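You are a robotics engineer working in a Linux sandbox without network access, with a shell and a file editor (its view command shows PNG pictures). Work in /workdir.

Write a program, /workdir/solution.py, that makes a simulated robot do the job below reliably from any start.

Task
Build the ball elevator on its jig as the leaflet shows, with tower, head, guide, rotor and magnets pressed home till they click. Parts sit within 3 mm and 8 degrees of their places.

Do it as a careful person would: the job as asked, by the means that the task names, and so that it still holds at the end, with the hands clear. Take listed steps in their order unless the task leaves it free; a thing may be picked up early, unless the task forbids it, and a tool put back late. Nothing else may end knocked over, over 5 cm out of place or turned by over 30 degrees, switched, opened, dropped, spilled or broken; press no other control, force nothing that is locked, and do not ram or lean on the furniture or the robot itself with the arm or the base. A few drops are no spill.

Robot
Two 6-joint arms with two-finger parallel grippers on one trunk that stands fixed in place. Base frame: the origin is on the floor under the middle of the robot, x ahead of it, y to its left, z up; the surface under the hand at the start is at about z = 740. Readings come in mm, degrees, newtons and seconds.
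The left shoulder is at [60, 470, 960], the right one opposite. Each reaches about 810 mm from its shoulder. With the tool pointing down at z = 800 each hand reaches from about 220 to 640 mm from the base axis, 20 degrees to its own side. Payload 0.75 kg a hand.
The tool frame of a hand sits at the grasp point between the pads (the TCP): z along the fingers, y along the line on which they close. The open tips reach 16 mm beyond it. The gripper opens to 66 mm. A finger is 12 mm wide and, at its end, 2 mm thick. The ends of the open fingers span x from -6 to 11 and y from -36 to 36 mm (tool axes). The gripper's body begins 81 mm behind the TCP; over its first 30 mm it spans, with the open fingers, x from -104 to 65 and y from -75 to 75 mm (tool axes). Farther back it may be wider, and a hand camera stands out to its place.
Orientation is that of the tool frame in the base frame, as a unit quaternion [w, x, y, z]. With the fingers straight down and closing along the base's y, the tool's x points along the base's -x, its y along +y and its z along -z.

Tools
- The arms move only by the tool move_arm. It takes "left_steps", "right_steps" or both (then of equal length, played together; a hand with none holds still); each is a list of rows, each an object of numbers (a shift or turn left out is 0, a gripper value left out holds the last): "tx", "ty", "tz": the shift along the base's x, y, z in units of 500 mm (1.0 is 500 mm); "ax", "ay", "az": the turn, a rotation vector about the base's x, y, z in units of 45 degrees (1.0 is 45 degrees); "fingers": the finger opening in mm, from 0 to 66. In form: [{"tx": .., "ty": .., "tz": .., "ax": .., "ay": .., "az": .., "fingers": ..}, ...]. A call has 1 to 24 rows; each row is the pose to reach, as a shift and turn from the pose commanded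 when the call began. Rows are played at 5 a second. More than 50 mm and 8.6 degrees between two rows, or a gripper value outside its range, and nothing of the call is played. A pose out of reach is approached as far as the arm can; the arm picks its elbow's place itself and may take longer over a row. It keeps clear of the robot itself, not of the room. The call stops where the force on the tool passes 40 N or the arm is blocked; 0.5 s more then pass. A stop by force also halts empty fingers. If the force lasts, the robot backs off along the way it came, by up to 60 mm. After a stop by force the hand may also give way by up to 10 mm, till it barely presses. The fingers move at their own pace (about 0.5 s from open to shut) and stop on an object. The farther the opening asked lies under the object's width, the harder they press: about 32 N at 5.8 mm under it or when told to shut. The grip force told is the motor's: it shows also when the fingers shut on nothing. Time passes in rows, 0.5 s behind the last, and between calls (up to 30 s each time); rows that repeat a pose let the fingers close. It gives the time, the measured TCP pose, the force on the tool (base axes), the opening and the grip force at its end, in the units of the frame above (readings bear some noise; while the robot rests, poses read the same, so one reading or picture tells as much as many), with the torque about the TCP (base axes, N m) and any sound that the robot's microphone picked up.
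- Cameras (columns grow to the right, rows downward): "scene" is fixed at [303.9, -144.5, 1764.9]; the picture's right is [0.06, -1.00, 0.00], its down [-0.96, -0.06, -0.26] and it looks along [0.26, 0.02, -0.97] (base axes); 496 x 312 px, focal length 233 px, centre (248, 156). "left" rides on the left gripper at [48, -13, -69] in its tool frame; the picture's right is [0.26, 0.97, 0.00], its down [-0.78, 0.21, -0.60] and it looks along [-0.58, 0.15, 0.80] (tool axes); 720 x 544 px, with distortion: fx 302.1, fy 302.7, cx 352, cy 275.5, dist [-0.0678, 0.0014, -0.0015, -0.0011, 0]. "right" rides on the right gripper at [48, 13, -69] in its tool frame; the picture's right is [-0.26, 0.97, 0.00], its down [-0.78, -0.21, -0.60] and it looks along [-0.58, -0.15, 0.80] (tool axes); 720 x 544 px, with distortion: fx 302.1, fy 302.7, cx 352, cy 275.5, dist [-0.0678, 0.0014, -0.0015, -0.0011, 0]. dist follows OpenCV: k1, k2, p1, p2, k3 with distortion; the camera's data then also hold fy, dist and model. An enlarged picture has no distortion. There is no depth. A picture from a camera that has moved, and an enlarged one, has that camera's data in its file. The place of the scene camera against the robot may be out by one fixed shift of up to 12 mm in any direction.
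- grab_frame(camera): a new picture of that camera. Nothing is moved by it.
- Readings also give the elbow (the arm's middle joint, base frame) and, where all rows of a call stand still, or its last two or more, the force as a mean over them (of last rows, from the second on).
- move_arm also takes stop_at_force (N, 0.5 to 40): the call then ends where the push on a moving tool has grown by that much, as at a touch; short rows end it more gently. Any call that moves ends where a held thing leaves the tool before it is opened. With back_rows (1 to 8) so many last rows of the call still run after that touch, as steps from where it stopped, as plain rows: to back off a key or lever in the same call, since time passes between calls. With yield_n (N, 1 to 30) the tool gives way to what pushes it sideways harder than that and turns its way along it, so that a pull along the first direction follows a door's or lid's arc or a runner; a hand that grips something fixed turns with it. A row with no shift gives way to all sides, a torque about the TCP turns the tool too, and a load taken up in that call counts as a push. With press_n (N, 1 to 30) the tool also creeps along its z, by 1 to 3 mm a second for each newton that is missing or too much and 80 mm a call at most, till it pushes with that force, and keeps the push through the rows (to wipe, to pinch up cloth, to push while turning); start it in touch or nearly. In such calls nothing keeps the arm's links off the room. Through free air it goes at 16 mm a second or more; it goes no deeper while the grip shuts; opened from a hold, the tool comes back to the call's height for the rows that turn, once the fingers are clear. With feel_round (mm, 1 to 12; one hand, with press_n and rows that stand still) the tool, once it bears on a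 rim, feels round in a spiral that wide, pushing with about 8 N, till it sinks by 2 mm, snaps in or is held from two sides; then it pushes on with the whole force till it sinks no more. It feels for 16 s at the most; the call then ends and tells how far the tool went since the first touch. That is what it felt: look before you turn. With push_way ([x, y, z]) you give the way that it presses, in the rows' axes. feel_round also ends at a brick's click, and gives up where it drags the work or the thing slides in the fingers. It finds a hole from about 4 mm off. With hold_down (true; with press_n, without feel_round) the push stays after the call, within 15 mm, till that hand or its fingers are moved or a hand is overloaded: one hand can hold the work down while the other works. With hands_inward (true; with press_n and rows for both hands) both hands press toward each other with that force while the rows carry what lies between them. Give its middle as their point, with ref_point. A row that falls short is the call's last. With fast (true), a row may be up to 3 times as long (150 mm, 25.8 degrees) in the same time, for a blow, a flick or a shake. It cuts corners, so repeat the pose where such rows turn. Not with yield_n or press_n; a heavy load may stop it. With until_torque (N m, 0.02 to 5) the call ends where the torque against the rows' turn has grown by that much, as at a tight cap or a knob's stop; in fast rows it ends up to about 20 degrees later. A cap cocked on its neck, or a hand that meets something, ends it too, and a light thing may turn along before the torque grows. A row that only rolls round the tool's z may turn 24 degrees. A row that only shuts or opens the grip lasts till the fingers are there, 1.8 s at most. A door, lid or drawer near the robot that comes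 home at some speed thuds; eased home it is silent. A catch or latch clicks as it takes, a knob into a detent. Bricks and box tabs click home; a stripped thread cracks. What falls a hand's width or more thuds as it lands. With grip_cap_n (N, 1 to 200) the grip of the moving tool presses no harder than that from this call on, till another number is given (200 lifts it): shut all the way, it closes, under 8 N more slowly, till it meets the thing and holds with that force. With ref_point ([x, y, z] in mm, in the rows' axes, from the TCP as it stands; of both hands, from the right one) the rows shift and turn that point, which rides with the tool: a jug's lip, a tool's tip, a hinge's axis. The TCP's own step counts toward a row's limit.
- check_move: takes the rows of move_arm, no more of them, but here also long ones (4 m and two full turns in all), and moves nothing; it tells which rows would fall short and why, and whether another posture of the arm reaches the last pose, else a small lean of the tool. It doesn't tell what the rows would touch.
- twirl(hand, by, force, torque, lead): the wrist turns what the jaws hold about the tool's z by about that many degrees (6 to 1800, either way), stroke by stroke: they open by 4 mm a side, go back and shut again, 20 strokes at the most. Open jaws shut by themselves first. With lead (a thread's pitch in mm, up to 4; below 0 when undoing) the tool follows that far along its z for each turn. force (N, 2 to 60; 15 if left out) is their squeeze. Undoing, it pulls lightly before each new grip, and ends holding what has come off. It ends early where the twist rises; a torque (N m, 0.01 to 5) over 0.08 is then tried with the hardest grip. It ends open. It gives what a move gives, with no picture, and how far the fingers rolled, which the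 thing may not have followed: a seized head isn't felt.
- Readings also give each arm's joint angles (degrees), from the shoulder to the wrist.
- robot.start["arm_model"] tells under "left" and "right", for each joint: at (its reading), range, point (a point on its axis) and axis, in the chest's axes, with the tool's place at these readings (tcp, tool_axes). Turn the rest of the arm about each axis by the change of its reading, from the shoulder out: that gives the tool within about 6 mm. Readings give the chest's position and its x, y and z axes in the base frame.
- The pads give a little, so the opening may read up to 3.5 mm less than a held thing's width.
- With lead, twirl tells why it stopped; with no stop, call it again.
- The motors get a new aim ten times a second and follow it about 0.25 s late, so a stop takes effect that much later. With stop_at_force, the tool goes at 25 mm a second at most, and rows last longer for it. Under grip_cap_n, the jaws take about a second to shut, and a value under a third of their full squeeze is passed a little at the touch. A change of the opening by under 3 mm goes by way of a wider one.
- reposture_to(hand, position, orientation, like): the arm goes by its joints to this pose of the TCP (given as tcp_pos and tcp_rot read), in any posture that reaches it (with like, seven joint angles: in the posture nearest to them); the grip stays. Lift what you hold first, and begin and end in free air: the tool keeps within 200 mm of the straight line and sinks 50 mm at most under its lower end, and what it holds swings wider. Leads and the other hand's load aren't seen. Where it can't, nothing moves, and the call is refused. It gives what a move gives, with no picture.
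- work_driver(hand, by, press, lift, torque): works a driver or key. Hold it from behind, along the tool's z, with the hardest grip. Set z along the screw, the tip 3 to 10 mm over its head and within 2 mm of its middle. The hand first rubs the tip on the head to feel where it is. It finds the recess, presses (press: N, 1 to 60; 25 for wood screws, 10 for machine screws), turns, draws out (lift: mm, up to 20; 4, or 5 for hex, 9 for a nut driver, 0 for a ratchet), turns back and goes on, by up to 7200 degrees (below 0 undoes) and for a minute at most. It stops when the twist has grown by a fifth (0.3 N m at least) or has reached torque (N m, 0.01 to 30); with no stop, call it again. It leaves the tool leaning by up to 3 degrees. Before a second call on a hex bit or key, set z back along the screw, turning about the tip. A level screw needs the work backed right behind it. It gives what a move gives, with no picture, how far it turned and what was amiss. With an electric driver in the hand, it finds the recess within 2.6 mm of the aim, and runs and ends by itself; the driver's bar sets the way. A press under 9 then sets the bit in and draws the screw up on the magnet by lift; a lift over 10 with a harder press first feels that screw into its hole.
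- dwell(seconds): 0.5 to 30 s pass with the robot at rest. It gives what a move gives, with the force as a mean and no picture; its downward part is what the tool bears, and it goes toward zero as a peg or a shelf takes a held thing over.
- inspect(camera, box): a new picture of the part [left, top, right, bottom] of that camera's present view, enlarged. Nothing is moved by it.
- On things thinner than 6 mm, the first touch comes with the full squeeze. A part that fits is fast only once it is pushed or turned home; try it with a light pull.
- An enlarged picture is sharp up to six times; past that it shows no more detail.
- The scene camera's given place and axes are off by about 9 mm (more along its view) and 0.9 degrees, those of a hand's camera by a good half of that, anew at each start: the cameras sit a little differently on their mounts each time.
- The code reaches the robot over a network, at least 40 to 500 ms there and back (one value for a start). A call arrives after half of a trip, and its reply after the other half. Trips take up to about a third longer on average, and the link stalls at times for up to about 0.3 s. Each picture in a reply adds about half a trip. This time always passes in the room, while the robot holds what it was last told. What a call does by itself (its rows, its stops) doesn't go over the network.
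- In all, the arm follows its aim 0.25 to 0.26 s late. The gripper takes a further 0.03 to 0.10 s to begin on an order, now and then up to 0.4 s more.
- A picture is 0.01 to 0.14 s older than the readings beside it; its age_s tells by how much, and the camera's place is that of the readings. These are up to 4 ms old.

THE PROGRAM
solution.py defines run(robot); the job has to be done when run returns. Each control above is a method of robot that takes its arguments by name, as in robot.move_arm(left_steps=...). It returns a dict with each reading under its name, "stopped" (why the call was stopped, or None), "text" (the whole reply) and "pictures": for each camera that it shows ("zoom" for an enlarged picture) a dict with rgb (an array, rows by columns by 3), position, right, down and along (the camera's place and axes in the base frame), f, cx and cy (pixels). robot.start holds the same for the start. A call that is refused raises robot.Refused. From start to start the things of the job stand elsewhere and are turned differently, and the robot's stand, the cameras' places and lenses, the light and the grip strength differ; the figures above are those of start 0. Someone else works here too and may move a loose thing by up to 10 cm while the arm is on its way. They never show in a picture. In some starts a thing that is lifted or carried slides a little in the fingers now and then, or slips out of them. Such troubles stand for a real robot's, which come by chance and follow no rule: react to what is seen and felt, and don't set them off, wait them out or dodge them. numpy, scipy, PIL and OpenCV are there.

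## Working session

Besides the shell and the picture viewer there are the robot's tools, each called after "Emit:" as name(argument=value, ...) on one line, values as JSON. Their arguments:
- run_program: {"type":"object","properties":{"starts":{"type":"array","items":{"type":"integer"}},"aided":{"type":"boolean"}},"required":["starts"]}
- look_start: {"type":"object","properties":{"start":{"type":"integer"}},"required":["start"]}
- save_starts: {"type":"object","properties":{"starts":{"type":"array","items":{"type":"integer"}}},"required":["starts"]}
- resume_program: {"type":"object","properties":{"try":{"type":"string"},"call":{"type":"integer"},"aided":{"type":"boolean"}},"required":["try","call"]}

Start 0 reads:
t: 0.0
left_tcp_pos: [284.6, 57.3, 1048.3]
left_tcp_rot: [-0.004, 0.0, 1.0, 0.006]
left_contact_force: [-0.8, -0.4, -0.3]
left_torque: [-0.02, -0.02, 0.01]
left_gripper_width: 65.9
left_finger_force: 0.1
left_joint angles: [61.4, 23.6, 0.0, 59.2, 0.0, 97.9, 61.4]
left_elbow: [144.0, 316.0, 1211.0]
right_tcp_pos: [424.0, -356.1, 1024.6]
right_tcp_rot: [-0.005, -0.001, 1.0, -0.003]
right_contact_force: [0.6, 0.6, 0.0]
right_torque: [0.01, -0.04, 0.01]
right_gripper_width: 65.9
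right_finger_force: 0.1
right_joint angles: [17.5, 5.0, 0.0, 90.7, -0.1, 85.1, 17.3]
right_elbow: [141.0, -444.1, 1254.0]
chest position: [0.1, -0.1, 960.0]
chest axes: [[1.0, 0.0, 0.0], [0.0, 1.0, 0.0], [0.0, 0.0, 1.0]]
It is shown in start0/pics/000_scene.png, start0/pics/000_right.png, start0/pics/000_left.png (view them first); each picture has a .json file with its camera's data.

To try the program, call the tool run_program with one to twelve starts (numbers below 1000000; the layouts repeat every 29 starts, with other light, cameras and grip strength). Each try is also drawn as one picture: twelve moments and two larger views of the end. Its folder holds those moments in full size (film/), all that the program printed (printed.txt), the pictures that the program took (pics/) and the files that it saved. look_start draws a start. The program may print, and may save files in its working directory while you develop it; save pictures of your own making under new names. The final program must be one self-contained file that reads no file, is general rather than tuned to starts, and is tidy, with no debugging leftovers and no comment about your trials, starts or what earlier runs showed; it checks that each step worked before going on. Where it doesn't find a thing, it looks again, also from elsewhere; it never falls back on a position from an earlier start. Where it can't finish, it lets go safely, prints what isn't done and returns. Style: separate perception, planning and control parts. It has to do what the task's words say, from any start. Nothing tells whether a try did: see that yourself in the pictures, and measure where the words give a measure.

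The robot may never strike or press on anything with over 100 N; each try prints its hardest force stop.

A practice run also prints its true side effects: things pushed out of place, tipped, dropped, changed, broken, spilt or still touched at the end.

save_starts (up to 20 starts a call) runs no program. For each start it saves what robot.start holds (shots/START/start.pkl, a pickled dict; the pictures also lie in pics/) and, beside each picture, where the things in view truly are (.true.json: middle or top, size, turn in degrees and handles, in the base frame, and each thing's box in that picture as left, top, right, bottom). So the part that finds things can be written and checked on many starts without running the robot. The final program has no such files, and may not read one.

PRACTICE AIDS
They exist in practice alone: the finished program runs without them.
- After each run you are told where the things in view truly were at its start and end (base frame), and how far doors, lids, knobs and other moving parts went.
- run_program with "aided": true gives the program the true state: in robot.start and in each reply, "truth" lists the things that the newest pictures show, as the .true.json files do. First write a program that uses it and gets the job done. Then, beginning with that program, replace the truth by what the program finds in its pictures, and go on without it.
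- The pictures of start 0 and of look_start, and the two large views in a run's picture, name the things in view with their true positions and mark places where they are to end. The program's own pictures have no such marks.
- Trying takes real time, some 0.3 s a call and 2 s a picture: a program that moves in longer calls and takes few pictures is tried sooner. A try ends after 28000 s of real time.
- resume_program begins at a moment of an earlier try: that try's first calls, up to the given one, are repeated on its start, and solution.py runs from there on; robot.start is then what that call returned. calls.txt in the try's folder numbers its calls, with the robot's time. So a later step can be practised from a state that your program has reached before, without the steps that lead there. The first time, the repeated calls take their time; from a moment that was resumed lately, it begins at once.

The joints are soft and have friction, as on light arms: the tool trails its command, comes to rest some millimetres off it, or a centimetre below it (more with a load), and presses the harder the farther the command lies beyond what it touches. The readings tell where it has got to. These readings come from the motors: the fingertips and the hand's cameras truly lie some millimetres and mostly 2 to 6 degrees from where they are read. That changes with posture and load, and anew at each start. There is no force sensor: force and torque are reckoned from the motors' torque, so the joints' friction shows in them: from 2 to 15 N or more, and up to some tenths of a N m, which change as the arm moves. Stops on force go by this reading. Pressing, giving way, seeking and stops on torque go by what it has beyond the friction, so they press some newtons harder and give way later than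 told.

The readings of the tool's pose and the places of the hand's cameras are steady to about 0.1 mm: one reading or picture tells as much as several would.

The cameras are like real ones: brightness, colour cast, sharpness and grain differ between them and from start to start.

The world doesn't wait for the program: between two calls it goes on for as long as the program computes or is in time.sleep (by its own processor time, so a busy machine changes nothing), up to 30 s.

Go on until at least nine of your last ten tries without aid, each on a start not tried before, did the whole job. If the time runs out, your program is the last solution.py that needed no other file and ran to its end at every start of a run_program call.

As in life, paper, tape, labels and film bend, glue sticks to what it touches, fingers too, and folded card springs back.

```bash
cd /workdir; ls -laR . | head -50; cat start0/pics/*.json; nproc; free -g; python3 -V
```

```text
.:
total 16
drwxr-xr-x  4 agent agent 4096 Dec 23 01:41 .
drwxr-xr-x 22 root  root  4096 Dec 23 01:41 ..
drwxr-xr-x  2 agent agent 4096 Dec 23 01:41 pics
drwxr-xr-x  3 agent agent 4096 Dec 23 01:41 start0

./pics:
total 8
drwxr-xr-x 2 agent agent 4096 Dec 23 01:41 .
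drwxr-xr-x 4 agent agent 4096 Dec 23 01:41 ..

./start0:
total 12
drwxr-xr-x 3 agent agent 4096 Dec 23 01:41 .
drwxr-xr-x 4 agent agent 4096 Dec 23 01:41 ..
drwxr-xr-x 2 agent agent 4096 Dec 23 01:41 pics

./start0/pics:
total 1264
drwxr-xr-x 2 agent agent   4096 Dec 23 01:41 .
drwxr-xr-x 3 agent agent   4096 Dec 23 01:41 ..
-rw-r--r-- 1 agent agent    275 Jan  1  1970 000_left.json
-rw-r--r-- 1 agent agent 531093 Jan  1  1970 000_left.png
-rw-r--r-- 1 agent agent    278 Jan  1  1970 000_right.json
-rw-r--r-- 1 agent agent 496816 Jan  1  1970 000_right.png
-rw-r--r-- 1 agent agent    197 Jan  1  1970 000_scene.json
-rw-r--r-- 1 agent agent 239910 Jan  1  1970 000_scene.png
{"position": [237.4, 44.1, 1118.7], "right": [-0.2557, 0.9667, 0.0123], "down": [0.7797, 0.1986, 0.5939], "along": [0.5716, 0.1614, -0.8044], "f": 302.1, "cx": 352.0, "cy": 275.5, "fy": 302.7, "dist": [-0.0678, 0.0014, -0.0015, -0.0011, 0], "model": "radial", "age_s": 0.047}{"position": [377.4, -343.1, 1093.6], "right": [0.2547, 0.967, -0.0093], "down": [0.7828, -0.2005, 0.5891], "along": [0.5678, -0.1574, -0.8079], "f": 302.1, "cx": 352.0, "cy": 275.5, "fy": 302.7, "dist": [-0.0678, 0.0014, -0.0015, -0.0011, 0], "model": "radial", "age_s": 0.048}{"position": [303.9, -144.5, 1764.9], "right": [0.0606, -0.9982, 0.0], "down": [-0.9639, -0.0585, -0.2596], "along": [0.2591, 0.0157, -0.9657], "f": 232.6, "cx": 248.0, "cy": 156.0, "age_s": 0.114}2
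               total        used        free      shared  buff/cache   available
Mem:               3           0           3           0           0           3
Swap:              0           0           0
Python 3.13.15
```

View /workdir/start0/pics/000_scene.png

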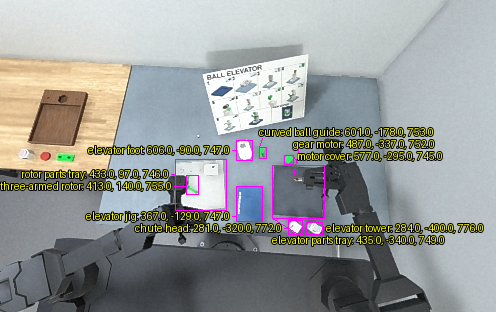

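View /workdir/start0/pics/000_right.png

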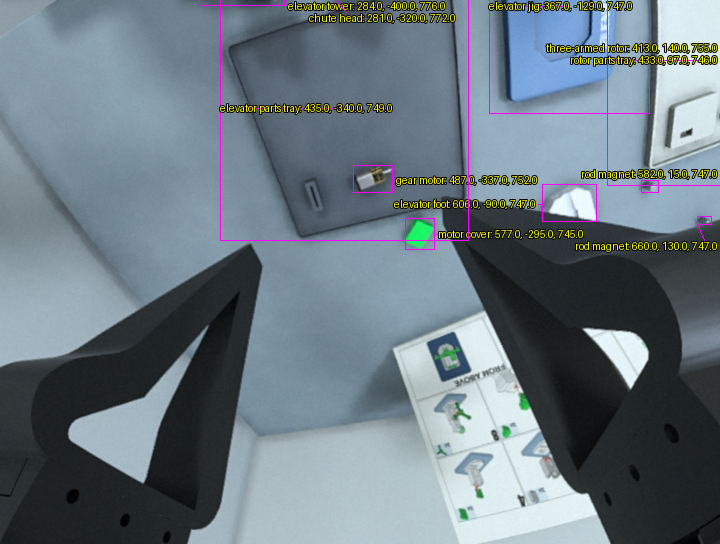

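View /workdir/start0/pics/000_left.png

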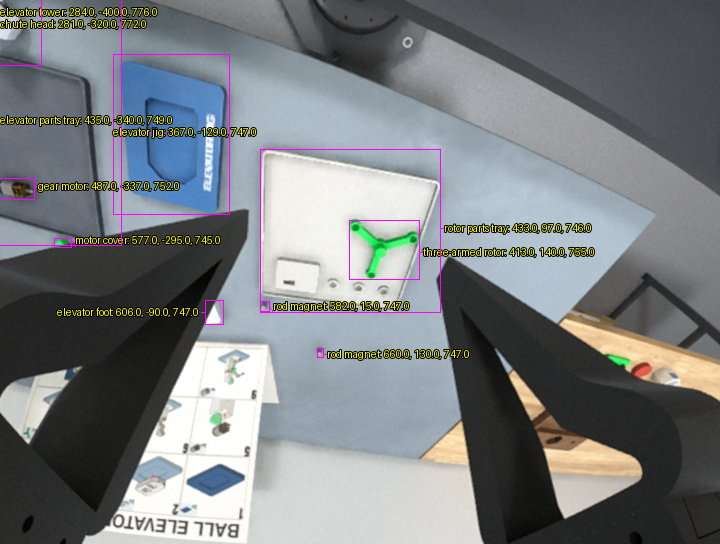

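Emit:
save_starts(starts=[0,1,2,3,4,5,6,7,8,9])

```text
shots/0: start.pkl, pics/000_scene.true.json, pics/000_right.true.json, pics/000_left.true.json
shots/1: start.pkl, pics/000_scene.true.json, pics/000_right.true.json, pics/000_left.true.json
shots/2: start.pkl, pics/000_scene.true.json, pics/000_right.true.json, pics/000_left.true.json
shots/3: start.pkl, pics/000_scene.true.json, pics/000_right.true.json, pics/000_left.true.json
shots/4: start.pkl, pics/000_scene.true.json, pics/000_right.true.json, pics/000_left.true.json
shots/5: start.pkl, pics/000_scene.true.json, pics/000_right.true.json, pics/000_left.true.json
shots/6: start.pkl, pics/000_scene.true.json, pics/000_right.true.json, pics/000_left.true.json
shots/7: start.pkl, pics/000_scene.true.json, pics/000_right.true.json, pics/000_left.true.json
shots/8: start.pkl, pics/000_scene.true.json, pics/000_right.true.json, pics/000_left.true.json
shots/9: start.pkl, pics/000_scene.true.json, pics/000_right.true.json, pics/000_left.true.json
```

```bash
cd /workdir; ls shots/0 shots/0/pics; cat shots/0/pics/000_scene.true.json; echo; cat shots/0/pics/000_left.true.json; echo; python3 -c "
import pickle
d=pickle.load(open('shots/0/start.pkl','rb'))
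for k,v in d.items():
    if k=='pictures':
        for c,p in v.items():
            print(c,{a:(b if a!='rgb' else b.shape) for a,b in p.items()})
    else: print(k,repr(v))
"; pip list 2>/dev/null; which gcc g++ cc clang
```

```text
shots/0:
pics
start.pkl

shots/0/pics:
000_left.json
000_left.png
000_left.true.json
000_right.json
000_right.png
000_right.true.json
000_scene.json
000_scene.png
000_scene.true.json
{"time_s": 0.0, "things": [{"name": "elevator jig", "centre": [367.0, -129.0, 747.0], "size": [150.0, 110.0, 14.0], "yaw": -178.0, "tilt": 0, "foot_top_z": [740.0, 754.0], "box": [236, 186, 262, 221]}, {"name": "elevator foot", "centre": [606.0, -90.0, 747.0], "size": [90.0, 58.0, 14.0], "yaw": 22.0, "tilt": 0, "foot_top_z": [740.0, 754.0], "box": [236, 140, 252, 160]}, {"name": "motor cover", "centre": [577.0, -295.0, 745.0], "size": [10.0, 26.0, 34.0], "yaw": 143.0, "tilt": 90, "foot_top_z": [740.0, 750.0], "box": [284, 155, 293, 164]}, {"name": "gear motor", "centre": [487.0, -337.0, 752.0], "size": [16.0, 20.0, 44.0], "yaw": -30.0, "tilt": 90, "foot_top_z": [744.0, 760.0], "box": [293, 177, 303, 181]}, {"name": "elevator tower", "centre": [284.0, -400.0, 776.0], "size": [29.0, 42.0, 72.0], "yaw": 149.0, "tilt": 0, "foot_top_z": [740.0, 812.0], "box": [306, 222, 322, 234]}, {"name": "chute head", "centre": [281.0, -320.0, 772.0], "size": [36.0, 45.0, 65.0], "yaw": -33.0, "tilt": 0, "foot_top_z": [740.0, 805.0], "box": [288, 220, 302, 234]}, {"name": "curved ball guide", "centre": [601.0, -178.0, 753.0], "size": [40.0, 34.0, 21.0], "yaw": -7.0, "tilt": 53, "foot_top_z": [726.0, 781.0], "box": [259, 147, 266, 158]}, {"name": "three-armed rotor", "centre": [413.0, 140.0, 755.0], "size": [87.0, 98.0, 23.0], "yaw": 66.0, "tilt": 0, "foot_top_z": [744.0, 767.0],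 "box": [186, 175, 198, 194]}, {"name": "rod magnet", "centre": [582.0, 15.0, 747.0], "size": [10.0, 10.0, 15.0], "yaw": 10.0, "tilt": 0, "foot_top_z": [740.0, 755.0]}, {"name": "rod magnet", "centre": [660.0, 130.0, 747.0], "size": [10.0, 10.0, 15.0], "yaw": 33.0, "tilt": 0, "foot_top_z": [740.0, 755.0]}, {"name": "elevator parts tray", "centre": [435.0, -340.0, 749.0], "size": [220.0, 220.0, 19.0], "yaw": -90.0, "tilt": 0, "foot_top_z": [740.0, 759.0], "box": [272, 165, 324, 218]}, {"name": "rotor parts tray", "centre": [433.0, 97.0, 746.0], "size": [220.0, 220.0, 13.0], "yaw": -81.0, "tilt": 0, "foot_top_z": [740.0, 753.0], "box": [175, 159, 226, 210]}]}
{"time_s": 0.0, "things": [{"name": "elevator jig", "centre": [367.0, -129.0, 747.0], "size": [150.0, 110.0, 14.0], "yaw": -178.0, "tilt": 0, "foot_top_z": [740.0, 754.0], "box": [113, 54, 229, 214]}, {"name": "elevator foot", "centre": [606.0, -90.0, 747.0], "size": [90.0, 58.0, 14.0], "yaw": 22.0, "tilt": 0, "foot_top_z": [740.0, 754.0], "box": [205, 300, 223, 324]}, {"name": "motor cover", "centre": [577.0, -295.0, 745.0], "size": [10.0, 26.0, 34.0], "yaw": 143.0, "tilt": 90, "foot_top_z": [740.0, 750.0], "box": [54, 238, 71, 247]}, {"name": "gear motor", "centre": [487.0, -337.0, 752.0], "size": [16.0, 20.0, 44.0], "yaw": -30.0, "tilt": 90, "foot_top_z": [744.0, 760.0], "box": [-3, 178, 34, 199]}, {"name": "elevator tower", "centre": [284.0, -400.0, 776.0], "size": [29.0, 42.0, 72.0], "yaw": 149.0, "tilt": 0, "foot_top_z": [740.0, 812.0], "box": [-61, -16, -21, 44]}, {"name": "chute head", "centre": [281.0, -320.0, 772.0], "size": [36.0, 45.0, 65.0], "yaw": -33.0, "tilt": 0, "foot_top_z": [740.0, 805.0], "box": [-64, -41, 41, 65]}, {"name": "curved ball guide", "centre": [601.0, -178.0, 753.0], "size": [40.0, 34.0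, 21.0], "yaw": -7.0, "tilt": 53, "foot_top_z": [726.0, 781.0]}, {"name": "three-armed rotor", "centre": [413.0, 140.0, 755.0], "size": [87.0, 98.0, 23.0], "yaw": 66.0, "tilt": 0, "foot_top_z": [744.0, 767.0], "box": [349, 220, 419, 279]}, {"name": "rod magnet", "centre": [582.0, 15.0, 747.0], "size": [10.0, 10.0, 15.0], "yaw": 10.0, "tilt": 0, "foot_top_z": [740.0, 755.0], "box": [260, 301, 269, 311]}, {"name": "rod magnet", "centre": [660.0, 130.0, 747.0], "size": [10.0, 10.0, 15.0], "yaw": 33.0, "tilt": 0, "foot_top_z": [740.0, 755.0], "box": [317, 348, 323, 357]}, {"name": "elevator parts tray", "centre": [435.0, -340.0, 749.0], "size": [220.0, 220.0, 19.0], "yaw": -90.0, "tilt": 0, "foot_top_z": [740.0, 759.0], "box": [-94, -4, 121, 245]}, {"name": "rotor parts tray", "centre": [433.0, 97.0, 746.0], "size": [220.0, 220.0, 13.0], "yaw": -81.0, "tilt": 0, "foot_top_z": [740.0, 753.0], "box": [260, 149, 440, 312]}]}
stopped None
text 't: 0.0\nleft_tcp_pos: [284.6, 57.3, 1048.3]\nleft_tcp_rot: [-0.004, 0.0, 1.0, 0.006]\nleft_contact_force: [-0.8, -0.4, -0.3]\nleft_torque: [-0.02, -0.02, 0.01]\nleft_gripper_width: 65.9\nleft_finger_force: 0.1\nleft_joint angles: [61.4, 23.6, 0.0, 59.2, 0.0, 97.9, 61.4]\nleft_elbow: [144.0, 316.0, 1211.0]\nright_tcp_pos: [424.0, -356.1, 1024.6]\nright_tcp_rot: [-0.005, -0.001, 1.0, -0.003]\nright_contact_force: [0.6, 0.6, 0.0]\nright_torque: [0.01, -0.04, 0.01]\nright_gripper_width: 65.9\nright_finger_force: 0.1\nright_joint angles: [17.5, 5.0, 0.0, 90.7, -0.1, 85.1, 17.3]\nright_elbow: [141.0, -444.1, 1254.0]\nchest position: [0.1, -0.1, 960.0]\nchest axes: [[1.0, 0.0, 0.0], [0.0, 1.0, 0.0], [0.0, 0.0, 1.0]]'
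t 0.0
left_tcp_pos [284.6, 57.3, 1048.3]
left_tcp_rot [-0.004, 0.0, 1.0, 0.006]
left_contact_force [-0.8, -0.4, -0.3]
left_torque [-0.02, -0.02, 0.01]
left_gripper_width 65.9
left_finger_force 0.1
left_joint angles [61.4, 23.6, 0.0, 59.2, 0.0, 97.9, 61.4]
left_elbow [144.0, 316.0, 1211.0]
right_tcp_pos [424.0, -356.1, 1024.6]
right_tcp_rot [-0.005, -0.001, 1.0, -0.003]
right_contact_force [0.6, 0.6, 0.0]
right_torque [0.01, -0.04, 0.01]
right_gripper_width 65.9
right_finger_force 0.1
right_joint angles [17.5, 5.0, 0.0, 90.7, -0.1, 85.1, 17.3]
right_elbow [141.0, -444.1, 1254.0]
chest position [0.1, -0.1, 960.0]
chest axes [[1.0, 0.0, 0.0], [0.0, 1.0, 0.0], [0.0, 0.0, 1.0]]
scene {'position': array([ 303.9, -144.5, 1764.9]), 'right': array([ 0.0606, -0.9982,  0.    ]), 'down': array([-0.9639, -0.0585, -0.2596]), 'along': array([ 0.2591,  0.0157, -0.9657]), 'f': 232.6, 'cx': 248.0, 'cy': 156.0, 'age_s': 0.114, 'rgb': (312, 496, 3)}
right {'position': array([ 377.4, -343.1, 1093.6]), 'right': array([ 0.2547,  0.967 , -0.0093]), 'down': array([ 0.7828, -0.2005,  0.5891]), 'along': array([ 0.5678, -0.1574, -0.8079]), 'f': 302.1, 'cx': 352.0, 'cy': 275.5, 'fy': 302.7, 'dist': array([-0.0678,  0.0014, -0.0015, -0.0011,  0.    ]), 'model': 'radial', 'age_s': 0.048, 'rgb': (544, 720, 3)}
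left {'position': array([ 237.4,   44.1, 1118.7]), 'right': array([-0.2557,  0.9667,  0.0123]), 'down': array([0.7797, 0.1986, 0.5939]), 'along': array([ 0.5716,  0.1614, -0.8044]), 'f': 302.1, 'cx': 352.0, 'cy': 275.5, 'fy': 302.7, 'dist': array([-0.0678,  0.0014, -0.0015, -0.0011,  0.    ]), 'model': 'radial', 'age_s': 0.047, 'rgb': (544, 720, 3)}
arm_model {'left': {'at': [61.44, 23.64, 0.01, 59.24, 0.04, 97.92, 61.39], 'range': [[-175.0, 175.0], [-104.0, 70.0], [0.0, 0.0], [2.0, 178.0], [-175.0, 175.0], [-105.0, 126.0], [-175.0, 175.0]], 'point': [[60.0, 470.0, -48.0], [60.0, 470.0, 0.0], [60.0, 470.0, 0.0], [143.6, 316.4, 250.9], [238.5, 142.1, 275.7], [285.9, 55.0, 288.1], [285.2, 56.2, 183.4]], 'axis': [[0.0, 0.0, -1.0], [0.8783, 0.4781, 0.0], [0.0, 0.0, 0.0], [0.8783, 0.4781, 0.0], [-0.4744, 0.8715, -0.124], [0.8784, 0.478, -0.0007], [0.0073, -0.0119, 0.9999]], 'slides': [False, False, False, False, False, False, False], 'tcp': [284.5, 57.3, 88.4], 'tool_axes': [[-1.0, 0.0, 0.0065], [0.0001, 0.9999, 0.0119], [-0.0065, 0.0119, -0.9999]]}, 'right': {'at': [17.46, 4.96, 0.0, 90.66, -0.12, 85.12, 17.33], 'range': [[-175.0, 175.0], [-104.0, 70.0], [0.0, 0.0], [2.0, 178.0], [-175.0, 175.0], [-105.0, 126.0], [-175.0, 175.0]], 'point': [[60.0, -470.0, -48.1], [60.0, -470.0, 0.0], [60.0, -470.0, 0.0], [141.3, -444.4, 293.7], [331.2, -384.7, 274.1], [426.1, -354.9, 264.4], [424.9, -355.5, 159.6]], 'axis': [[0.0, 0.0, 1.0], [-0.3, 0.9539, 0.0], [0.0, 0.0, 0.0], [-0.3, 0.9539, 0.0], [0.9494, 0.2985, -0.0979], [-0.3002, 0.9539, -0.002], [-0.0118, -0.0058, -0.9999]], 'slides': [False, False, False, False, False, False, False], 'tcp': [423.9, -356.0, 64.6], 'tool_axes': [[-0.9999, -0.0016, 0.011], [-0.0017, 1.0, -0.0058], [-0.011, -0.0058, -0.9999]]}}which: no gcc in (/usr/local/sbin:/usr/local/bin:/usr/sbin:/usr/bin:/sbin:/bin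)
which: no g++ in (/usr/local/sbin:/usr/local/bin:/usr/sbin:/usr/bin:/sbin:/bin)
which: no cc in (/usr/local/sbin:/usr/local/bin:/usr/sbin:/usr/bin:/sbin:/bin)
which: no clang in (/usr/local/sbin:/usr/local/bin:/usr/sbin:/usr/bin:/sbin:/bin)
```

```bash
cd /workdir; python3 -c "
import numpy, scipy, PIL, cv2; print(numpy.__version__, scipy.__version__, PIL.__version__, cv2.__version__)
import pkgutil; print([m.name for m in pkgutil.iter_modules() if 'site-packages' in str(m.module_finder)])
import json
for s in range(10):
    print('start',s)
    seen=[]
    for c in ['scene','left','right']:
        for t in json.load(open(f'shots/{s}/pics/000_{c}.true.json'))['things']:
            k=(t['name'],t['centre'])
            if k not in seen:
                seen.append(k); print('   ',{a:b for a,b in t.items() if a!='box'}.values())
"
cat > solution.py <<'E'
def run(robot):
    r = robot.inspect(camera="scene", box=[195, 50, 315, 140])
    print(r['text'], {k:(v if k!='rgb' else v.shape) for k,v in r['pictures']['zoom'].items()})
    r = robot.inspect(camera="scene", box=[220, 130, 320, 190])
    r = robot.inspect(camera="scene", box=[230, 180, 330, 240])
    r = robot.inspect(camera="scene", box=[160, 130, 260, 210])
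    r = robot.inspect(camera="left", box=[100, 40, 250, 220])
    r = robot.inspect(camera="left", box=[250, 200, 450, 370])
    r = robot.inspect(camera="right", box=[290, 150, 450, 260])
    print(r['text'], {k:(v if k!='rgb' else v.shape) for k,v in r['pictures']['zoom'].items()})
    print([a for a in dir(robot) if not a.startswith('_')])
E
```

```text
2.3.5 1.16.1 12.3.0 4.12.0
['OpenGL', 'PIL', 'absl', 'etils', 'fsspec', 'glfw', 'importlib_resources', 'mujoco', 'numpy', 'scipy', 'typing_extensions', 'zipp']
start 0
    dict_values(['elevator jig', [367.0, -129.0, 747.0], [150.0, 110.0, 14.0], -178.0, 0, [740.0, 754.0]])
    dict_values(['elevator foot', [606.0, -90.0, 747.0], [90.0, 58.0, 14.0], 22.0, 0, [740.0, 754.0]])
    dict_values(['motor cover', [577.0, -295.0, 745.0], [10.0, 26.0, 34.0], 143.0, 90, [740.0, 750.0]])
    dict_values(['gear motor', [487.0, -337.0, 752.0], [16.0, 20.0, 44.0], -30.0, 90, [744.0, 760.0]])
    dict_values(['elevator tower', [284.0, -400.0, 776.0], [29.0, 42.0, 72.0], 149.0, 0, [740.0, 812.0]])
    dict_values(['chute head', [281.0, -320.0, 772.0], [36.0, 45.0, 65.0], -33.0, 0, [740.0, 805.0]])
    dict_values(['curved ball guide', [601.0, -178.0, 753.0], [40.0, 34.0, 21.0], -7.0, 53, [726.0, 781.0]])
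    dict_values(['three-armed rotor', [413.0, 140.0, 755.0], [87.0, 98.0, 23.0], 66.0, 0, [744.0, 767.0]])
    dict_values(['rod magnet', [582.0, 15.0, 747.0], [10.0, 10.0, 15.0], 10.0, 0, [740.0, 755.0]])
    dict_values(['rod magnet', [660.0, 130.0, 747.0], [10.0, 10.0, 15.0], 33.0, 0, [740.0, 755.0]])
    dict_values(['elevator parts tray', [435.0, -340.0, 749.0], [220.0, 220.0, 19.0], -90.0, 0, [740.0, 759.0]])
    dict_values(['rotor parts tray', [433.0, 97.0, 746.0], [220.0, 220.0, 13.0], -81.0, 0, [740.0, 753.0]])
start 1
    dict_values(['elevator jig', [557.0, -22.0, 747.0], [150.0, 110.0, 14.0], -21.0, 0, [740.0, 754.0]])
    dict_values(['elevator foot', [383.0, -233.0, 751.0], [90.0, 58.0, 14.0], -80.0, 0, [744.0, 758.0]])
    dict_values(['motor cover', [644.0, -338.0, 745.0], [10.0, 26.0, 34.0], 8.0, 90, [740.0, 750.0]])
    dict_values(['gear motor', [487.0, -287.0, 752.0], [16.0, 20.0, 44.0], -30.0, 90, [744.0, 760.0]])
    dict_values(['elevator tower', [578.0, -218.0, 776.0], [29.0, 42.0, 72.0], 40.0, 0, [740.0, 812.0]])
    dict_values(['chute head', [403.0, -138.0, 772.0], [36.0, 45.0, 65.0], 79.0, 0, [740.0, 805.0]])
    dict_values(['three-armed rotor', [300.0, 6.0, 751.0], [87.0, 98.0, 23.0], -16.0, 0, [740.0, 763.0]])
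    dict_values(['rod magnet', [377.0, 173.0, 751.0], [10.0, 10.0, 15.0], -41.0, 0, [744.0, 759.0]])
    dict_values(['rod magnet', [363.0, 278.0, 751.0], [10.0, 10.0, 15.0], -54.0, 0, [744.0, 759.0]])
    dict_values(['rod magnet', [451.0, 139.0, 751.0], [10.0, 10.0, 15.0], 143.0, 0, [744.0, 759.0]])
    dict_values(['elevator parts tray', [435.0, -290.0, 749.0], [220.0, 220.0, 19.0], -90.0, 0, [740.0, 759.0]])
    dict_values(['rotor parts tray', [435.0, 180.0, 746.0], [220.0, 220.0, 13.0], -90.0, 0, [740.0, 753.0]])
start 2
    dict_values(['elevator jig', [424.0, -82.0, 747.0], [150.0, 110.0, 14.0], 15.0, 0, [740.0, 754.0]])
    dict_values(['elevator foot', [377.0, -298.0, 751.0], [90.0, 58.0, 14.0], -86.0, 0, [744.0, 758.0]])
    dict_values(['motor cover', [300.0, -192.0, 745.0], [10.0, 26.0, 34.0], 56.0, 90, [740.0, 750.0]])
    dict_values(['gear motor', [487.0, -337.0, 752.0], [16.0, 20.0, 44.0], -30.0, 90, [744.0, 760.0]])
    dict_values(['elevator tower', [581.0, -303.0, 776.0], [29.0, 42.0, 72.0], 82.0, 0, [740.0, 812.0]])
    dict_values(['chute head', [281.0, -359.0, 772.0], [36.0, 45.0, 65.0], 6.0, 0, [740.0, 805.0]])
    dict_values(['curved ball guide', [594.0, -108.0, 753.0], [40.0, 34.0, 21.0], -41.0, 53, [726.0, 781.0]])
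    dict_values(['three-armed rotor', [523.0, 390.0, 751.0], [87.0, 98.0, 23.0], -109.0, 0, [740.0, 763.0]])
    dict_values(['rod magnet', [298.0, -34.0, 747.0], [10.0, 10.0, 15.0], 41.0, 0, [740.0, 755.0]])
    dict_values(['rod magnet', [555.0, 1.0, 747.0], [10.0, 10.0, 15.0], 95.0, 0, [740.0, 755.0]])
    dict_values(['rod magnet', [593.0, 36.0, 747.0], [10.0, 10.0, 15.0], -62.0, 0, [740.0, 755.0]])
    dict_values(['rotor parts tray', [412.0, 118.0, 746.0], [220.0, 220.0, 13.0], -89.0, 0, [740.0, 753.0]])
    dict_values(['elevator parts tray', [435.0, -340.0, 749.0], [220.0, 220.0, 19.0], -90.0, 0, [740.0, 759.0]])
start 3
    dict_values(['elevator jig', [523.0, 2.0, 747.0], [150.0, 110.0, 14.0], -133.0, 0, [740.0, 754.0]])
    dict_values(['elevator foot', [308.0, -53.0, 747.0], [90.0, 58.0, 14.0], 71.0, 0, [740.0, 754.0]])
    dict_values(['motor cover', [671.0, -326.0, 745.0], [10.0, 26.0, 34.0], -99.0, 90, [740.0, 750.0]])
    dict_values(['gear motor', [487.0, -237.0, 752.0], [16.0, 20.0, 44.0], -30.0, 90, [744.0, 760.0]])
    dict_values(['elevator tower', [389.0, -174.0, 780.0], [29.0, 42.0, 72.0], 143.0, 0, [744.0, 816.0]])
    dict_values(['chute head', [612.0, -185.0, 772.0], [36.0, 45.0, 65.0], -109.0, 0, [740.0, 805.0]])
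    dict_values(['curved ball guide', [436.0, 196.0, 753.0], [40.0, 34.0, 21.0], 7.0, 20, [736.0, 770.0]])
    dict_values(['three-armed rotor', [327.0, 87.0, 751.0], [87.0, 98.0, 23.0], 165.0, 0, [740.0, 763.0]])
    dict_values(['rod magnet', [439.0, 254.0, 751.0], [10.0, 10.0, 15.0], 170.0, 0, [744.0, 759.0]])
    dict_values(['rod magnet', [363.0, 209.0, 751.0], [10.0, 10.0, 15.0], -11.0, 0, [744.0, 759.0]])
    dict_values(['rotor parts tray', [426.0, 258.0, 746.0], [220.0, 220.0, 13.0], -90.0, 0, [740.0, 753.0]])
    dict_values(['elevator parts tray', [435.0, -240.0, 749.0], [220.0, 220.0, 19.0], -90.0, 0, [740.0, 759.0]])
start 4
    dict_values(['elevator jig', [329.0, -53.0, 747.0], [150.0, 110.0, 14.0], 108.0, 0, [740.0, 754.0]])
    dict_values(['elevator foot', [584.0, -60.0, 747.0], [90.0, 58.0, 14.0], -107.0, 0, [740.0, 754.0]])
    dict_values(['motor cover', [393.0, -463.0, 745.0], [10.0, 26.0, 34.0], 67.0, 90, [740.0, 750.0]])
    dict_values(['gear motor', [474.0, -272.0, 752.0], [16.0, 20.0, 44.0], -29.0, 90, [744.0, 760.0]])
    dict_values(['elevator tower', [493.0, -113.0, 776.0], [29.0, 42.0, 72.0], 130.0, 0, [740.0, 812.0]])
    dict_values(['chute head', [572.0, -168.0, 772.0], [36.0, 45.0, 65.0], 28.0, 0, [740.0, 805.0]])
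    dict_values(['curved ball guide', [613.0, 312.0, 753.0], [40.0, 34.0, 21.0], 114.0, 53, [726.0, 781.0]])
    dict_values(['three-armed rotor', [392.0, 245.0, 755.0], [87.0, 98.0, 23.0], -157.0, 0, [744.0, 767.0]])
    dict_values(['rod magnet', [589.0, 136.0, 747.0], [10.0, 10.0, 15.0], 30.0, 0, [740.0, 755.0]])
    dict_values(['rod magnet', [436.0, 53.0, 747.0], [10.0, 10.0, 15.0], 139.0, 0, [740.0, 755.0]])
    dict_values(['rod magnet', [566.0, 70.0, 747.0], [10.0, 10.0, 15.0], 21.0, 0, [740.0, 755.0]])
    dict_values(['rotor parts tray', [390.0, 190.0, 746.0], [220.0, 220.0, 13.0], -95.0, 0, [740.0, 753.0]])
    dict_values(['elevator parts tray', [423.0, -277.0, 749.0], [220.0, 220.0, 19.0], -88.0, 0, [740.0, 759.0]])
start 5
    dict_values(['elevator jig', [460.0, 10.0, 747.0], [150.0, 110.0, 14.0], -81.0, 0, [740.0, 754.0]])
    dict_values(['elevator foot', [308.0, 31.0, 747.0], [90.0, 58.0, 14.0], 117.0, 0, [740.0, 754.0]])
    dict_values(['motor cover', [351.0, -56.0, 745.0], [10.0, 26.0, 34.0], 175.0, 90, [740.0, 750.0]])
    dict_values(['gear motor', [437.0, -237.0, 752.0], [16.0, 20.0, 44.0], -30.0, 90, [744.0, 760.0]])
    dict_values(['elevator tower', [232.0, -324.0, 776.0], [29.0, 42.0, 72.0], -78.0, 0, [740.0, 812.0]])
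    dict_values(['chute head', [524.0, -263.0, 772.0], [36.0, 45.0, 65.0], 40.0, 0, [740.0, 805.0]])
    dict_values(['curved ball guide', [368.0, 367.0, 755.0], [40.0, 34.0, 21.0], 26.0, 90, [729.0, 781.0]])
    dict_values(['three-armed rotor', [328.0, 192.0, 755.0], [87.0, 98.0, 23.0], -104.0, 0, [744.0, 767.0]])
    dict_values(['rod magnet', [520.0, 500.0, 747.0], [10.0, 10.0, 15.0], 29.0, 0, [740.0, 755.0]])
    dict_values(['rod magnet', [591.0, 193.0, 747.0], [10.0, 10.0, 15.0], 94.0, 0, [740.0, 755.0]])
    dict_values(['rod magnet', [554.0, 422.0, 747.0], [10.0, 10.0, 15.0], 113.0, 0, [740.0, 755.0]])
    dict_values(['rotor parts tray', [351.0, 239.0, 746.0], [220.0, 220.0, 13.0], -97.0, 0, [740.0, 753.0]])
    dict_values(['elevator parts tray', [385.0, -240.0, 749.0], [220.0, 220.0, 19.0], -90.0, 0, [740.0, 759.0]])
    dict_values(['ball elevator leaflet', [754.0, -60.0, 873.0], [420.0, 193.0, 265.0], -94.0, 0, [740.0, 1005.0]])
start 6
    dict_values(['elevator jig', [544.0, 32.0, 747.0], [150.0, 110.0, 14.0], 2.0, 0, [740.0, 754.0]])
    dict_values(['elevator foot', [461.0, -397.0, 747.0], [90.0, 58.0, 14.0], 31.0, 0, [740.0, 754.0]])
    dict_values(['motor cover', [445.0, -234.0, 749.0], [10.0, 26.0, 34.0], 145.0, 90, [744.0, 754.0]])
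    dict_values(['gear motor', [478.0, -211.0, 752.0], [16.0, 20.0, 44.0], -30.0, 90, [744.0, 760.0]])
    dict_values(['elevator tower', [576.0, -102.0, 776.0], [29.0, 42.0, 72.0], -111.0, 0, [740.0, 812.0]])
    dict_values(['chute head', [351.0, -49.0, 772.0], [36.0, 45.0, 65.0], 125.0, 0, [740.0, 805.0]])
    dict_values(['curved ball guide', [308.0, 33.0, 753.0], [40.0, 34.0, 21.0], -167.0, 49, [726.0, 779.0]])
    dict_values(['three-armed rotor', [597.0, 365.0, 751.0], [87.0, 98.0, 23.0], -92.0, 0, [740.0, 763.0]])
    dict_values(['rod magnet', [417.0, 186.0, 751.0], [10.0, 10.0, 15.0], -102.0, 0, [744.0, 759.0]])
    dict_values(['rod magnet', [469.0, 234.0, 751.0], [10.0, 10.0, 15.0], -107.0, 0, [744.0, 759.0]])
    dict_values(['rod magnet', [535.0, 292.0, 751.0], [10.0, 10.0, 15.0], -159.0, 0, [744.0, 759.0]])
    dict_values(['rotor parts tray', [431.0, 251.0, 746.0], [220.0, 220.0, 13.0], -93.0, 0, [740.0, 753.0]])
    dict_values(['elevator parts tray', [427.0, -214.0, 749.0], [220.0, 220.0, 19.0], -89.0, 0, [740.0, 759.0]])
start 7
    dict_values(['elevator jig', [602.0, -115.0, 747.0], [150.0, 110.0, 14.0], -12.0, 0, [740.0, 754.0]])
    dict_values(['elevator foot', [314.0, -89.0, 747.0], [90.0, 58.0, 14.0], 24.0, 0, [740.0, 754.0]])
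    dict_values(['motor cover', [342.0, -321.0, 749.0], [10.0, 26.0, 34.0], 61.0, 90, [744.0, 754.0]])
    dict_values(['gear motor', [487.0, -337.0, 752.0], [16.0, 20.0, 44.0], -30.0, 90, [744.0, 760.0]])
    dict_values(['elevator tower', [423.0, -496.0, 776.0], [29.0, 42.0, 72.0], -121.0, 0, [740.0, 812.0]])
    dict_values(['chute head', [406.0, -263.0, 776.0], [36.0, 45.0, 65.0], -131.0, 0, [744.0, 809.0]])
    dict_values(['curved ball guide', [640.0, 173.0, 753.0], [40.0, 34.0, 21.0], -148.0, 53, [726.0, 781.0]])
    dict_values(['three-armed rotor', [408.0, 151.0, 755.0], [87.0, 98.0, 23.0], 30.0, 0, [744.0, 767.0]])
    dict_values(['rod magnet', [581.0, 56.0, 747.0], [10.0, 10.0, 15.0], 71.0, 0, [740.0, 755.0]])
    dict_values(['rod magnet', [566.0, 381.0, 747.0], [10.0, 10.0, 15.0], -40.0, 0, [740.0, 755.0]])
    dict_values(['rod magnet', [284.0, 65.0, 747.0], [10.0, 10.0, 15.0], 168.0, 0, [740.0, 755.0]])
    dict_values(['rotor parts tray', [435.0, 130.0, 746.0], [220.0, 220.0, 13.0], -90.0, 0, [740.0, 753.0]])
    dict_values(['elevator parts tray', [435.0, -340.0, 749.0], [220.0, 220.0, 19.0], -90.0, 0, [740.0, 759.0]])
start 8
    dict_values(['elevator jig', [568.0, -97.0, 747.0], [150.0, 110.0, 14.0], -6.0, 0, [740.0, 754.0]])
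    dict_values(['elevator foot', [584.0, -261.0, 747.0], [90.0, 58.0, 14.0], 83.0, 0, [740.0, 754.0]])
    dict_values(['motor cover', [524.0, -416.0, 743.0], [10.0, 26.0, 34.0], -173.0, 72, [733.0, 753.0]])
    dict_values(['gear motor', [487.0, -287.0, 752.0], [16.0, 20.0, 44.0], -30.0, 90, [744.0, 760.0]])
    dict_values(['elevator tower', [289.0, -141.0, 776.0], [29.0, 42.0, 72.0], -122.0, 0, [740.0, 812.0]])
    dict_values(['chute head', [384.0, -264.0, 776.0], [36.0, 45.0, 65.0], 179.0, 0, [744.0, 809.0]])
    dict_values(['curved ball guide', [364.0, -143.0, 753.0], [40.0, 34.0, 21.0], 179.0, 53, [726.0, 781.0]])
    dict_values(['three-armed rotor', [334.0, -19.0, 751.0], [87.0, 98.0, 23.0], 161.0, 0, [740.0, 763.0]])
    dict_values(['rod magnet', [424.0, 123.0, 751.0], [10.0, 10.0, 15.0], -16.0, 0, [744.0, 759.0]])
    dict_values(['rod magnet', [574.0, 27.0, 747.0], [10.0, 10.0, 15.0], -120.0, 0, [740.0, 755.0]])
    dict_values(['rod magnet', [353.0, 290.0, 751.0], [10.0, 10.0, 15.0], -116.0, 0, [744.0, 759.0]])
    dict_values(['elevator parts tray', [435.0, -290.0, 749.0], [220.0, 220.0, 19.0], -90.0, 0, [740.0, 759.0]])
    dict_values(['rotor parts tray', [389.0, 197.0, 746.0], [220.0, 220.0, 13.0], -76.0, 0, [740.0, 753.0]])
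start 9
    dict_values(['elevator jig', [527.0, 19.0, 747.0], [150.0, 110.0, 14.0], -164.0, 0, [740.0, 754.0]])
    dict_values(['elevator foot', [589.0, -385.0, 747.0], [90.0, 58.0, 14.0], 77.0, 0, [740.0, 754.0]])
    dict_values(['motor cover', [546.0, -93.0, 745.0], [10.0, 26.0, 34.0], -103.0, 90, [740.0, 750.0]])
    dict_values(['gear motor', [487.0, -237.0, 752.0], [16.0, 20.0, 44.0], -31.0, 90, [744.0, 760.0]])
    dict_values(['elevator tower', [438.0, -379.0, 776.0], [29.0, 42.0, 72.0], 63.0, 0, [740.0, 812.0]])
    dict_values(['chute head', [364.0, -275.0, 776.0], [36.0, 45.0, 65.0], 22.0, 0, [744.0, 809.0]])
    dict_values(['curved ball guide', [677.0, 301.0, 753.0], [40.0, 34.0, 21.0], 75.0, 49, [726.0, 779.0]])
    dict_values(['three-armed rotor', [458.0, 263.0, 755.0], [87.0, 98.0, 23.0], 83.0, 0, [744.0, 767.0]])
    dict_values(['rod magnet', [550.0, 150.0, 747.0], [10.0, 10.0, 15.0], 116.0, 0, [740.0, 755.0]])
    dict_values(['rod magnet', [411.0, 102.0, 745.0], [10.0, 10.0, 15.0], 5.0, 90, [738.0, 752.0]])
    dict_values(['rod magnet', [366.0, -8.0, 747.0], [10.0, 10.0, 15.0], 116.0, 0, [740.0, 755.0]])
    dict_values(['rotor parts tray', [435.0, 230.0, 746.0], [220.0, 220.0, 13.0], -90.0, 0, [740.0, 753.0]])
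    dict_values(['elevator parts tray', [435.0, -240.0, 749.0], [220.0, 220.0, 19.0], -90.0, 0, [740.0, 759.0]])
```

Emit:
run_program(starts=[0])

```text
start 0: the program ran to its end; ended at 1 s after 7 calls; force stops 0; side effects: none; picture: runs/002_start0/film.png
truly, at the start (base frame, mm): elevator jig middle [367.0, -129.0, 747.0], turned -178.0 degrees; elevator foot middle [606.0, -90.0, 747.0], turned 22.0 degrees; motor cover middle [577.0, -295.0, 745.0], turned 143.0 degrees; gear motor middle [487.0, -337.0, 752.0], turned -30.0 degrees; elevator tower middle [284.0, -400.0, 776.0], turned 149.0 degrees; chute head middle [281.0, -320.0, 772.0], turned -33.0 degrees; curved ball guide middle [601.0, -178.0, 753.0], turned -7.0 degrees; three-armed rotor middle [413.0, 140.0, 755.0], turned 66.0 degrees; rod magnet middle [582.0, 15.0, 747.0], turned 10.0 degrees; rod magnet middle [660.0, 130.0, 747.0], turned 33.0 degrees; elevator parts tray middle [435.0, -340.0, 749.0], turned -90.0 degrees; rotor parts tray middle [433.0, 97.0, 746.0], turned -81.0 degrees
truly, at the end (base frame, mm): elevator jig middle [367.0, -129.0, 747.0], turned -178.0 degrees; elevator foot middle [606.0, -90.0, 747.0], turned 22.0 degrees; motor cover middle [577.0, -295.0, 745.0], turned 143.0 degrees; gear motor middle [487.0, -337.0, 752.0], turned -30.0 degrees; elevator tower middle [284.0, -400.0, 776.0], turned 149.0 degrees; chute head middle [281.0, -320.0, 772.0], turned -33.0 degrees; curved ball guide middle [601.0, -178.0, 753.0], turned -7.0 degrees; three-armed rotor middle [413.0, 140.0, 755.0], turned 66.0 degrees; rod magnet middle [582.0, 15.0, 747.0], turned 10.0 degrees; rod magnet middle [660.0, 130.0, 747.0], turned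 33.0 degrees; elevator parts tray middle [435.0, -340.0, 749.0], turned -90.0 degrees; rotor parts tray middle [433.0, 97.0, 746.0], turned -81.0 degrees
3.47 times; it has an f, cx and cy of its own {'position': array([ 303.9, -144.5, 1764.9]), 'right': array([ 0.0606, -0.9982,  0.    ]), 'down': array([-0.9639, -0.0585, -0.2596]), 'along': array([ 0.2591,  0.0157, -0.9657]), 'f': 806.2, 'cx': 223.7, 'cy': 367.5, 'age_s': 0.07, 'rgb': (312, 496, 3)}
4.42 times; it has an f, cx and cy of its own {'position': array([ 377.4, -343.1, 1093.7]), 'right': array([ 0.2548,  0.9669, -0.0084]), 'down': array([ 0.7828, -0.2012,  0.5888]), 'along': array([ 0.5677, -0.1567, -0.8082]), 'f': 1336.7, 'cx': 277.5, 'cy': 589.8, 'age_s': 0.017, 'rgb': (546, 720, 3)}
['Refused', 'start']
```

```bash
cd /workdir; ls -R runs; cat runs/002_start0/calls.txt; python3 -c "import mujoco; print(mujoco.__version__)"
```

```text
runs:
002_start0

runs/002_start0:
calls.txt
film
film.png
pics
printed.txt
solution.py

runs/002_start0/film:
00_0s.png
01_0s.png
02_0s.png
03_0s.png
04_0s.png
05_0s.png
06_1s.png
07_1s.png
08_1s.png
09_1s.png
10_1s.png
11_1s.png

runs/002_start0/pics:
000_left.json
000_left.png
000_right.json
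000_right.png
000_scene.json
000_scene.png
001_zoom.json
001_zoom.png
002_zoom.json
002_zoom.png
003_zoom.json
003_zoom.png
004_zoom.json
004_zoom.png
005_zoom.json
005_zoom.png
006_zoom.json
006_zoom.png
007_zoom.json
007_zoom.png
1 0.1 s inspect
2 0.2 s inspect
3 0.4 s inspect
4 0.5 s inspect
5 0.6 s inspect
6 0.8 s inspect
7 0.9 s inspect
3.10.0
```

View /workdir/runs/002_start0/film.png

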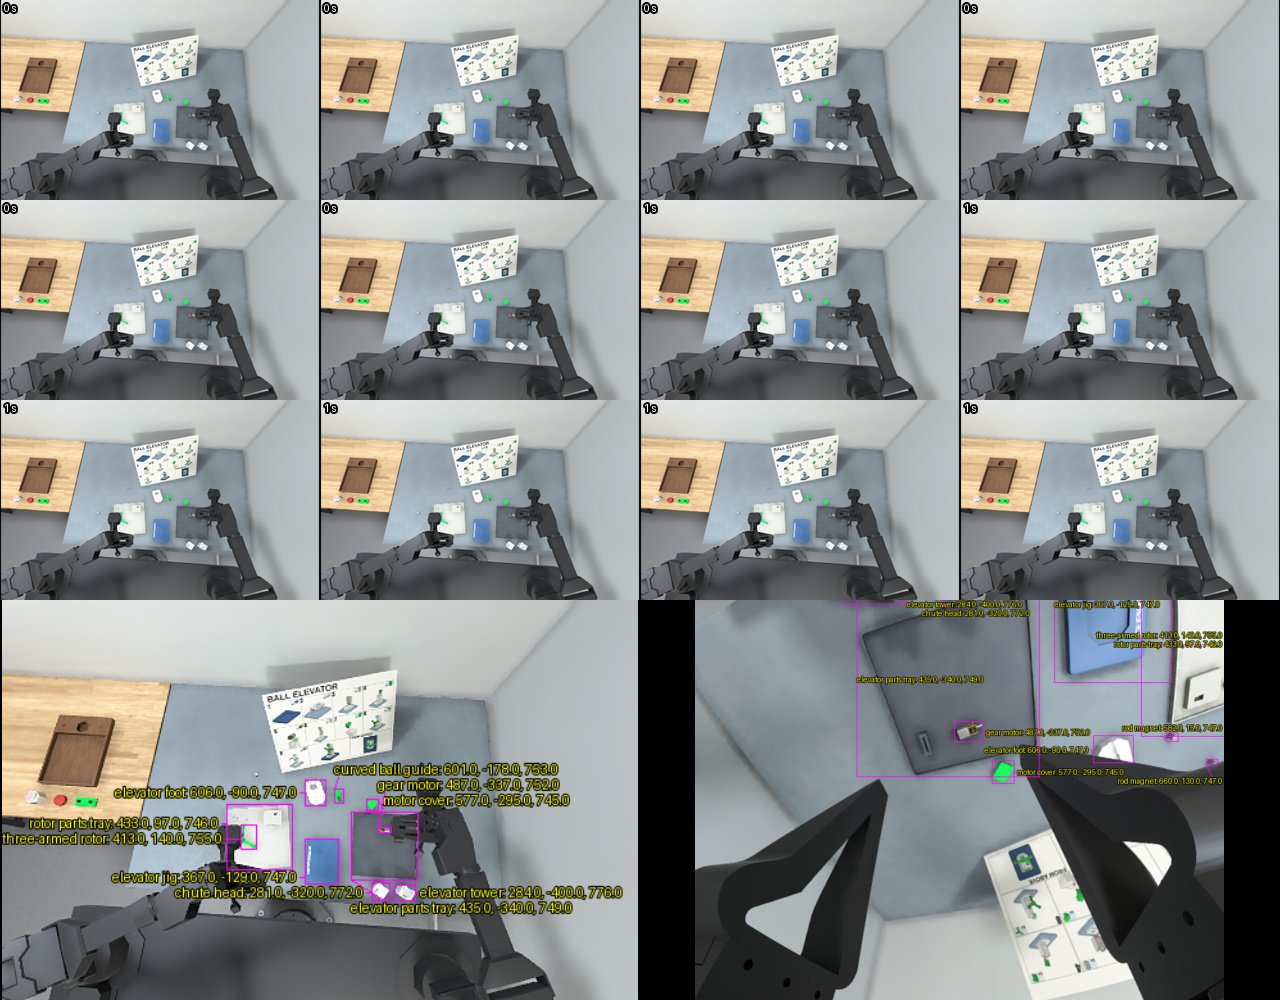

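```bash
cd /workdir; mkdir -p tools tmp; cat > tools/mont.py <<'E'
import sys
from PIL import Image, ImageDraw
def mont(files,out,cols=2,scale=1.0,label=True):
    ims=[Image.open(f).convert('RGB') if isinstance(f,str) else f for f in files]
    ims=[i.resize((int(i.width*scale),int(i.height*scale)),Image.LANCZOS) for i in ims]
    w=max(i.width for i in ims);h=max(i.height for i in ims)
    rows=(len(ims)+cols-1)//cols
    M=Image.new('RGB',(w*cols,h*rows))
    for k,i in enumerate(ims):
        M.paste(i,((k%cols)*w,(k//cols)*h))
        if label and isinstance(files[k],str): ImageDraw.Draw(M).text(((k%cols)*w+3,(k//cols)*h+3),files[k].split('/')[-1],fill=(255,0,0))
    M.save(out)
if __name__=='__main__':
    mont(sys.argv[4:],sys.argv[1],int(sys.argv[2]),float(sys.argv[3]))
E
python3 tools/mont.py tmp/a.png 2 1.5 runs/002_start0/pics/00[1-4]_zoom.png; python3 tools/mont.py tmp/b.png 2 1 runs/002_start0/pics/00[5-7]_zoom.png
```

```text
(no output)
```

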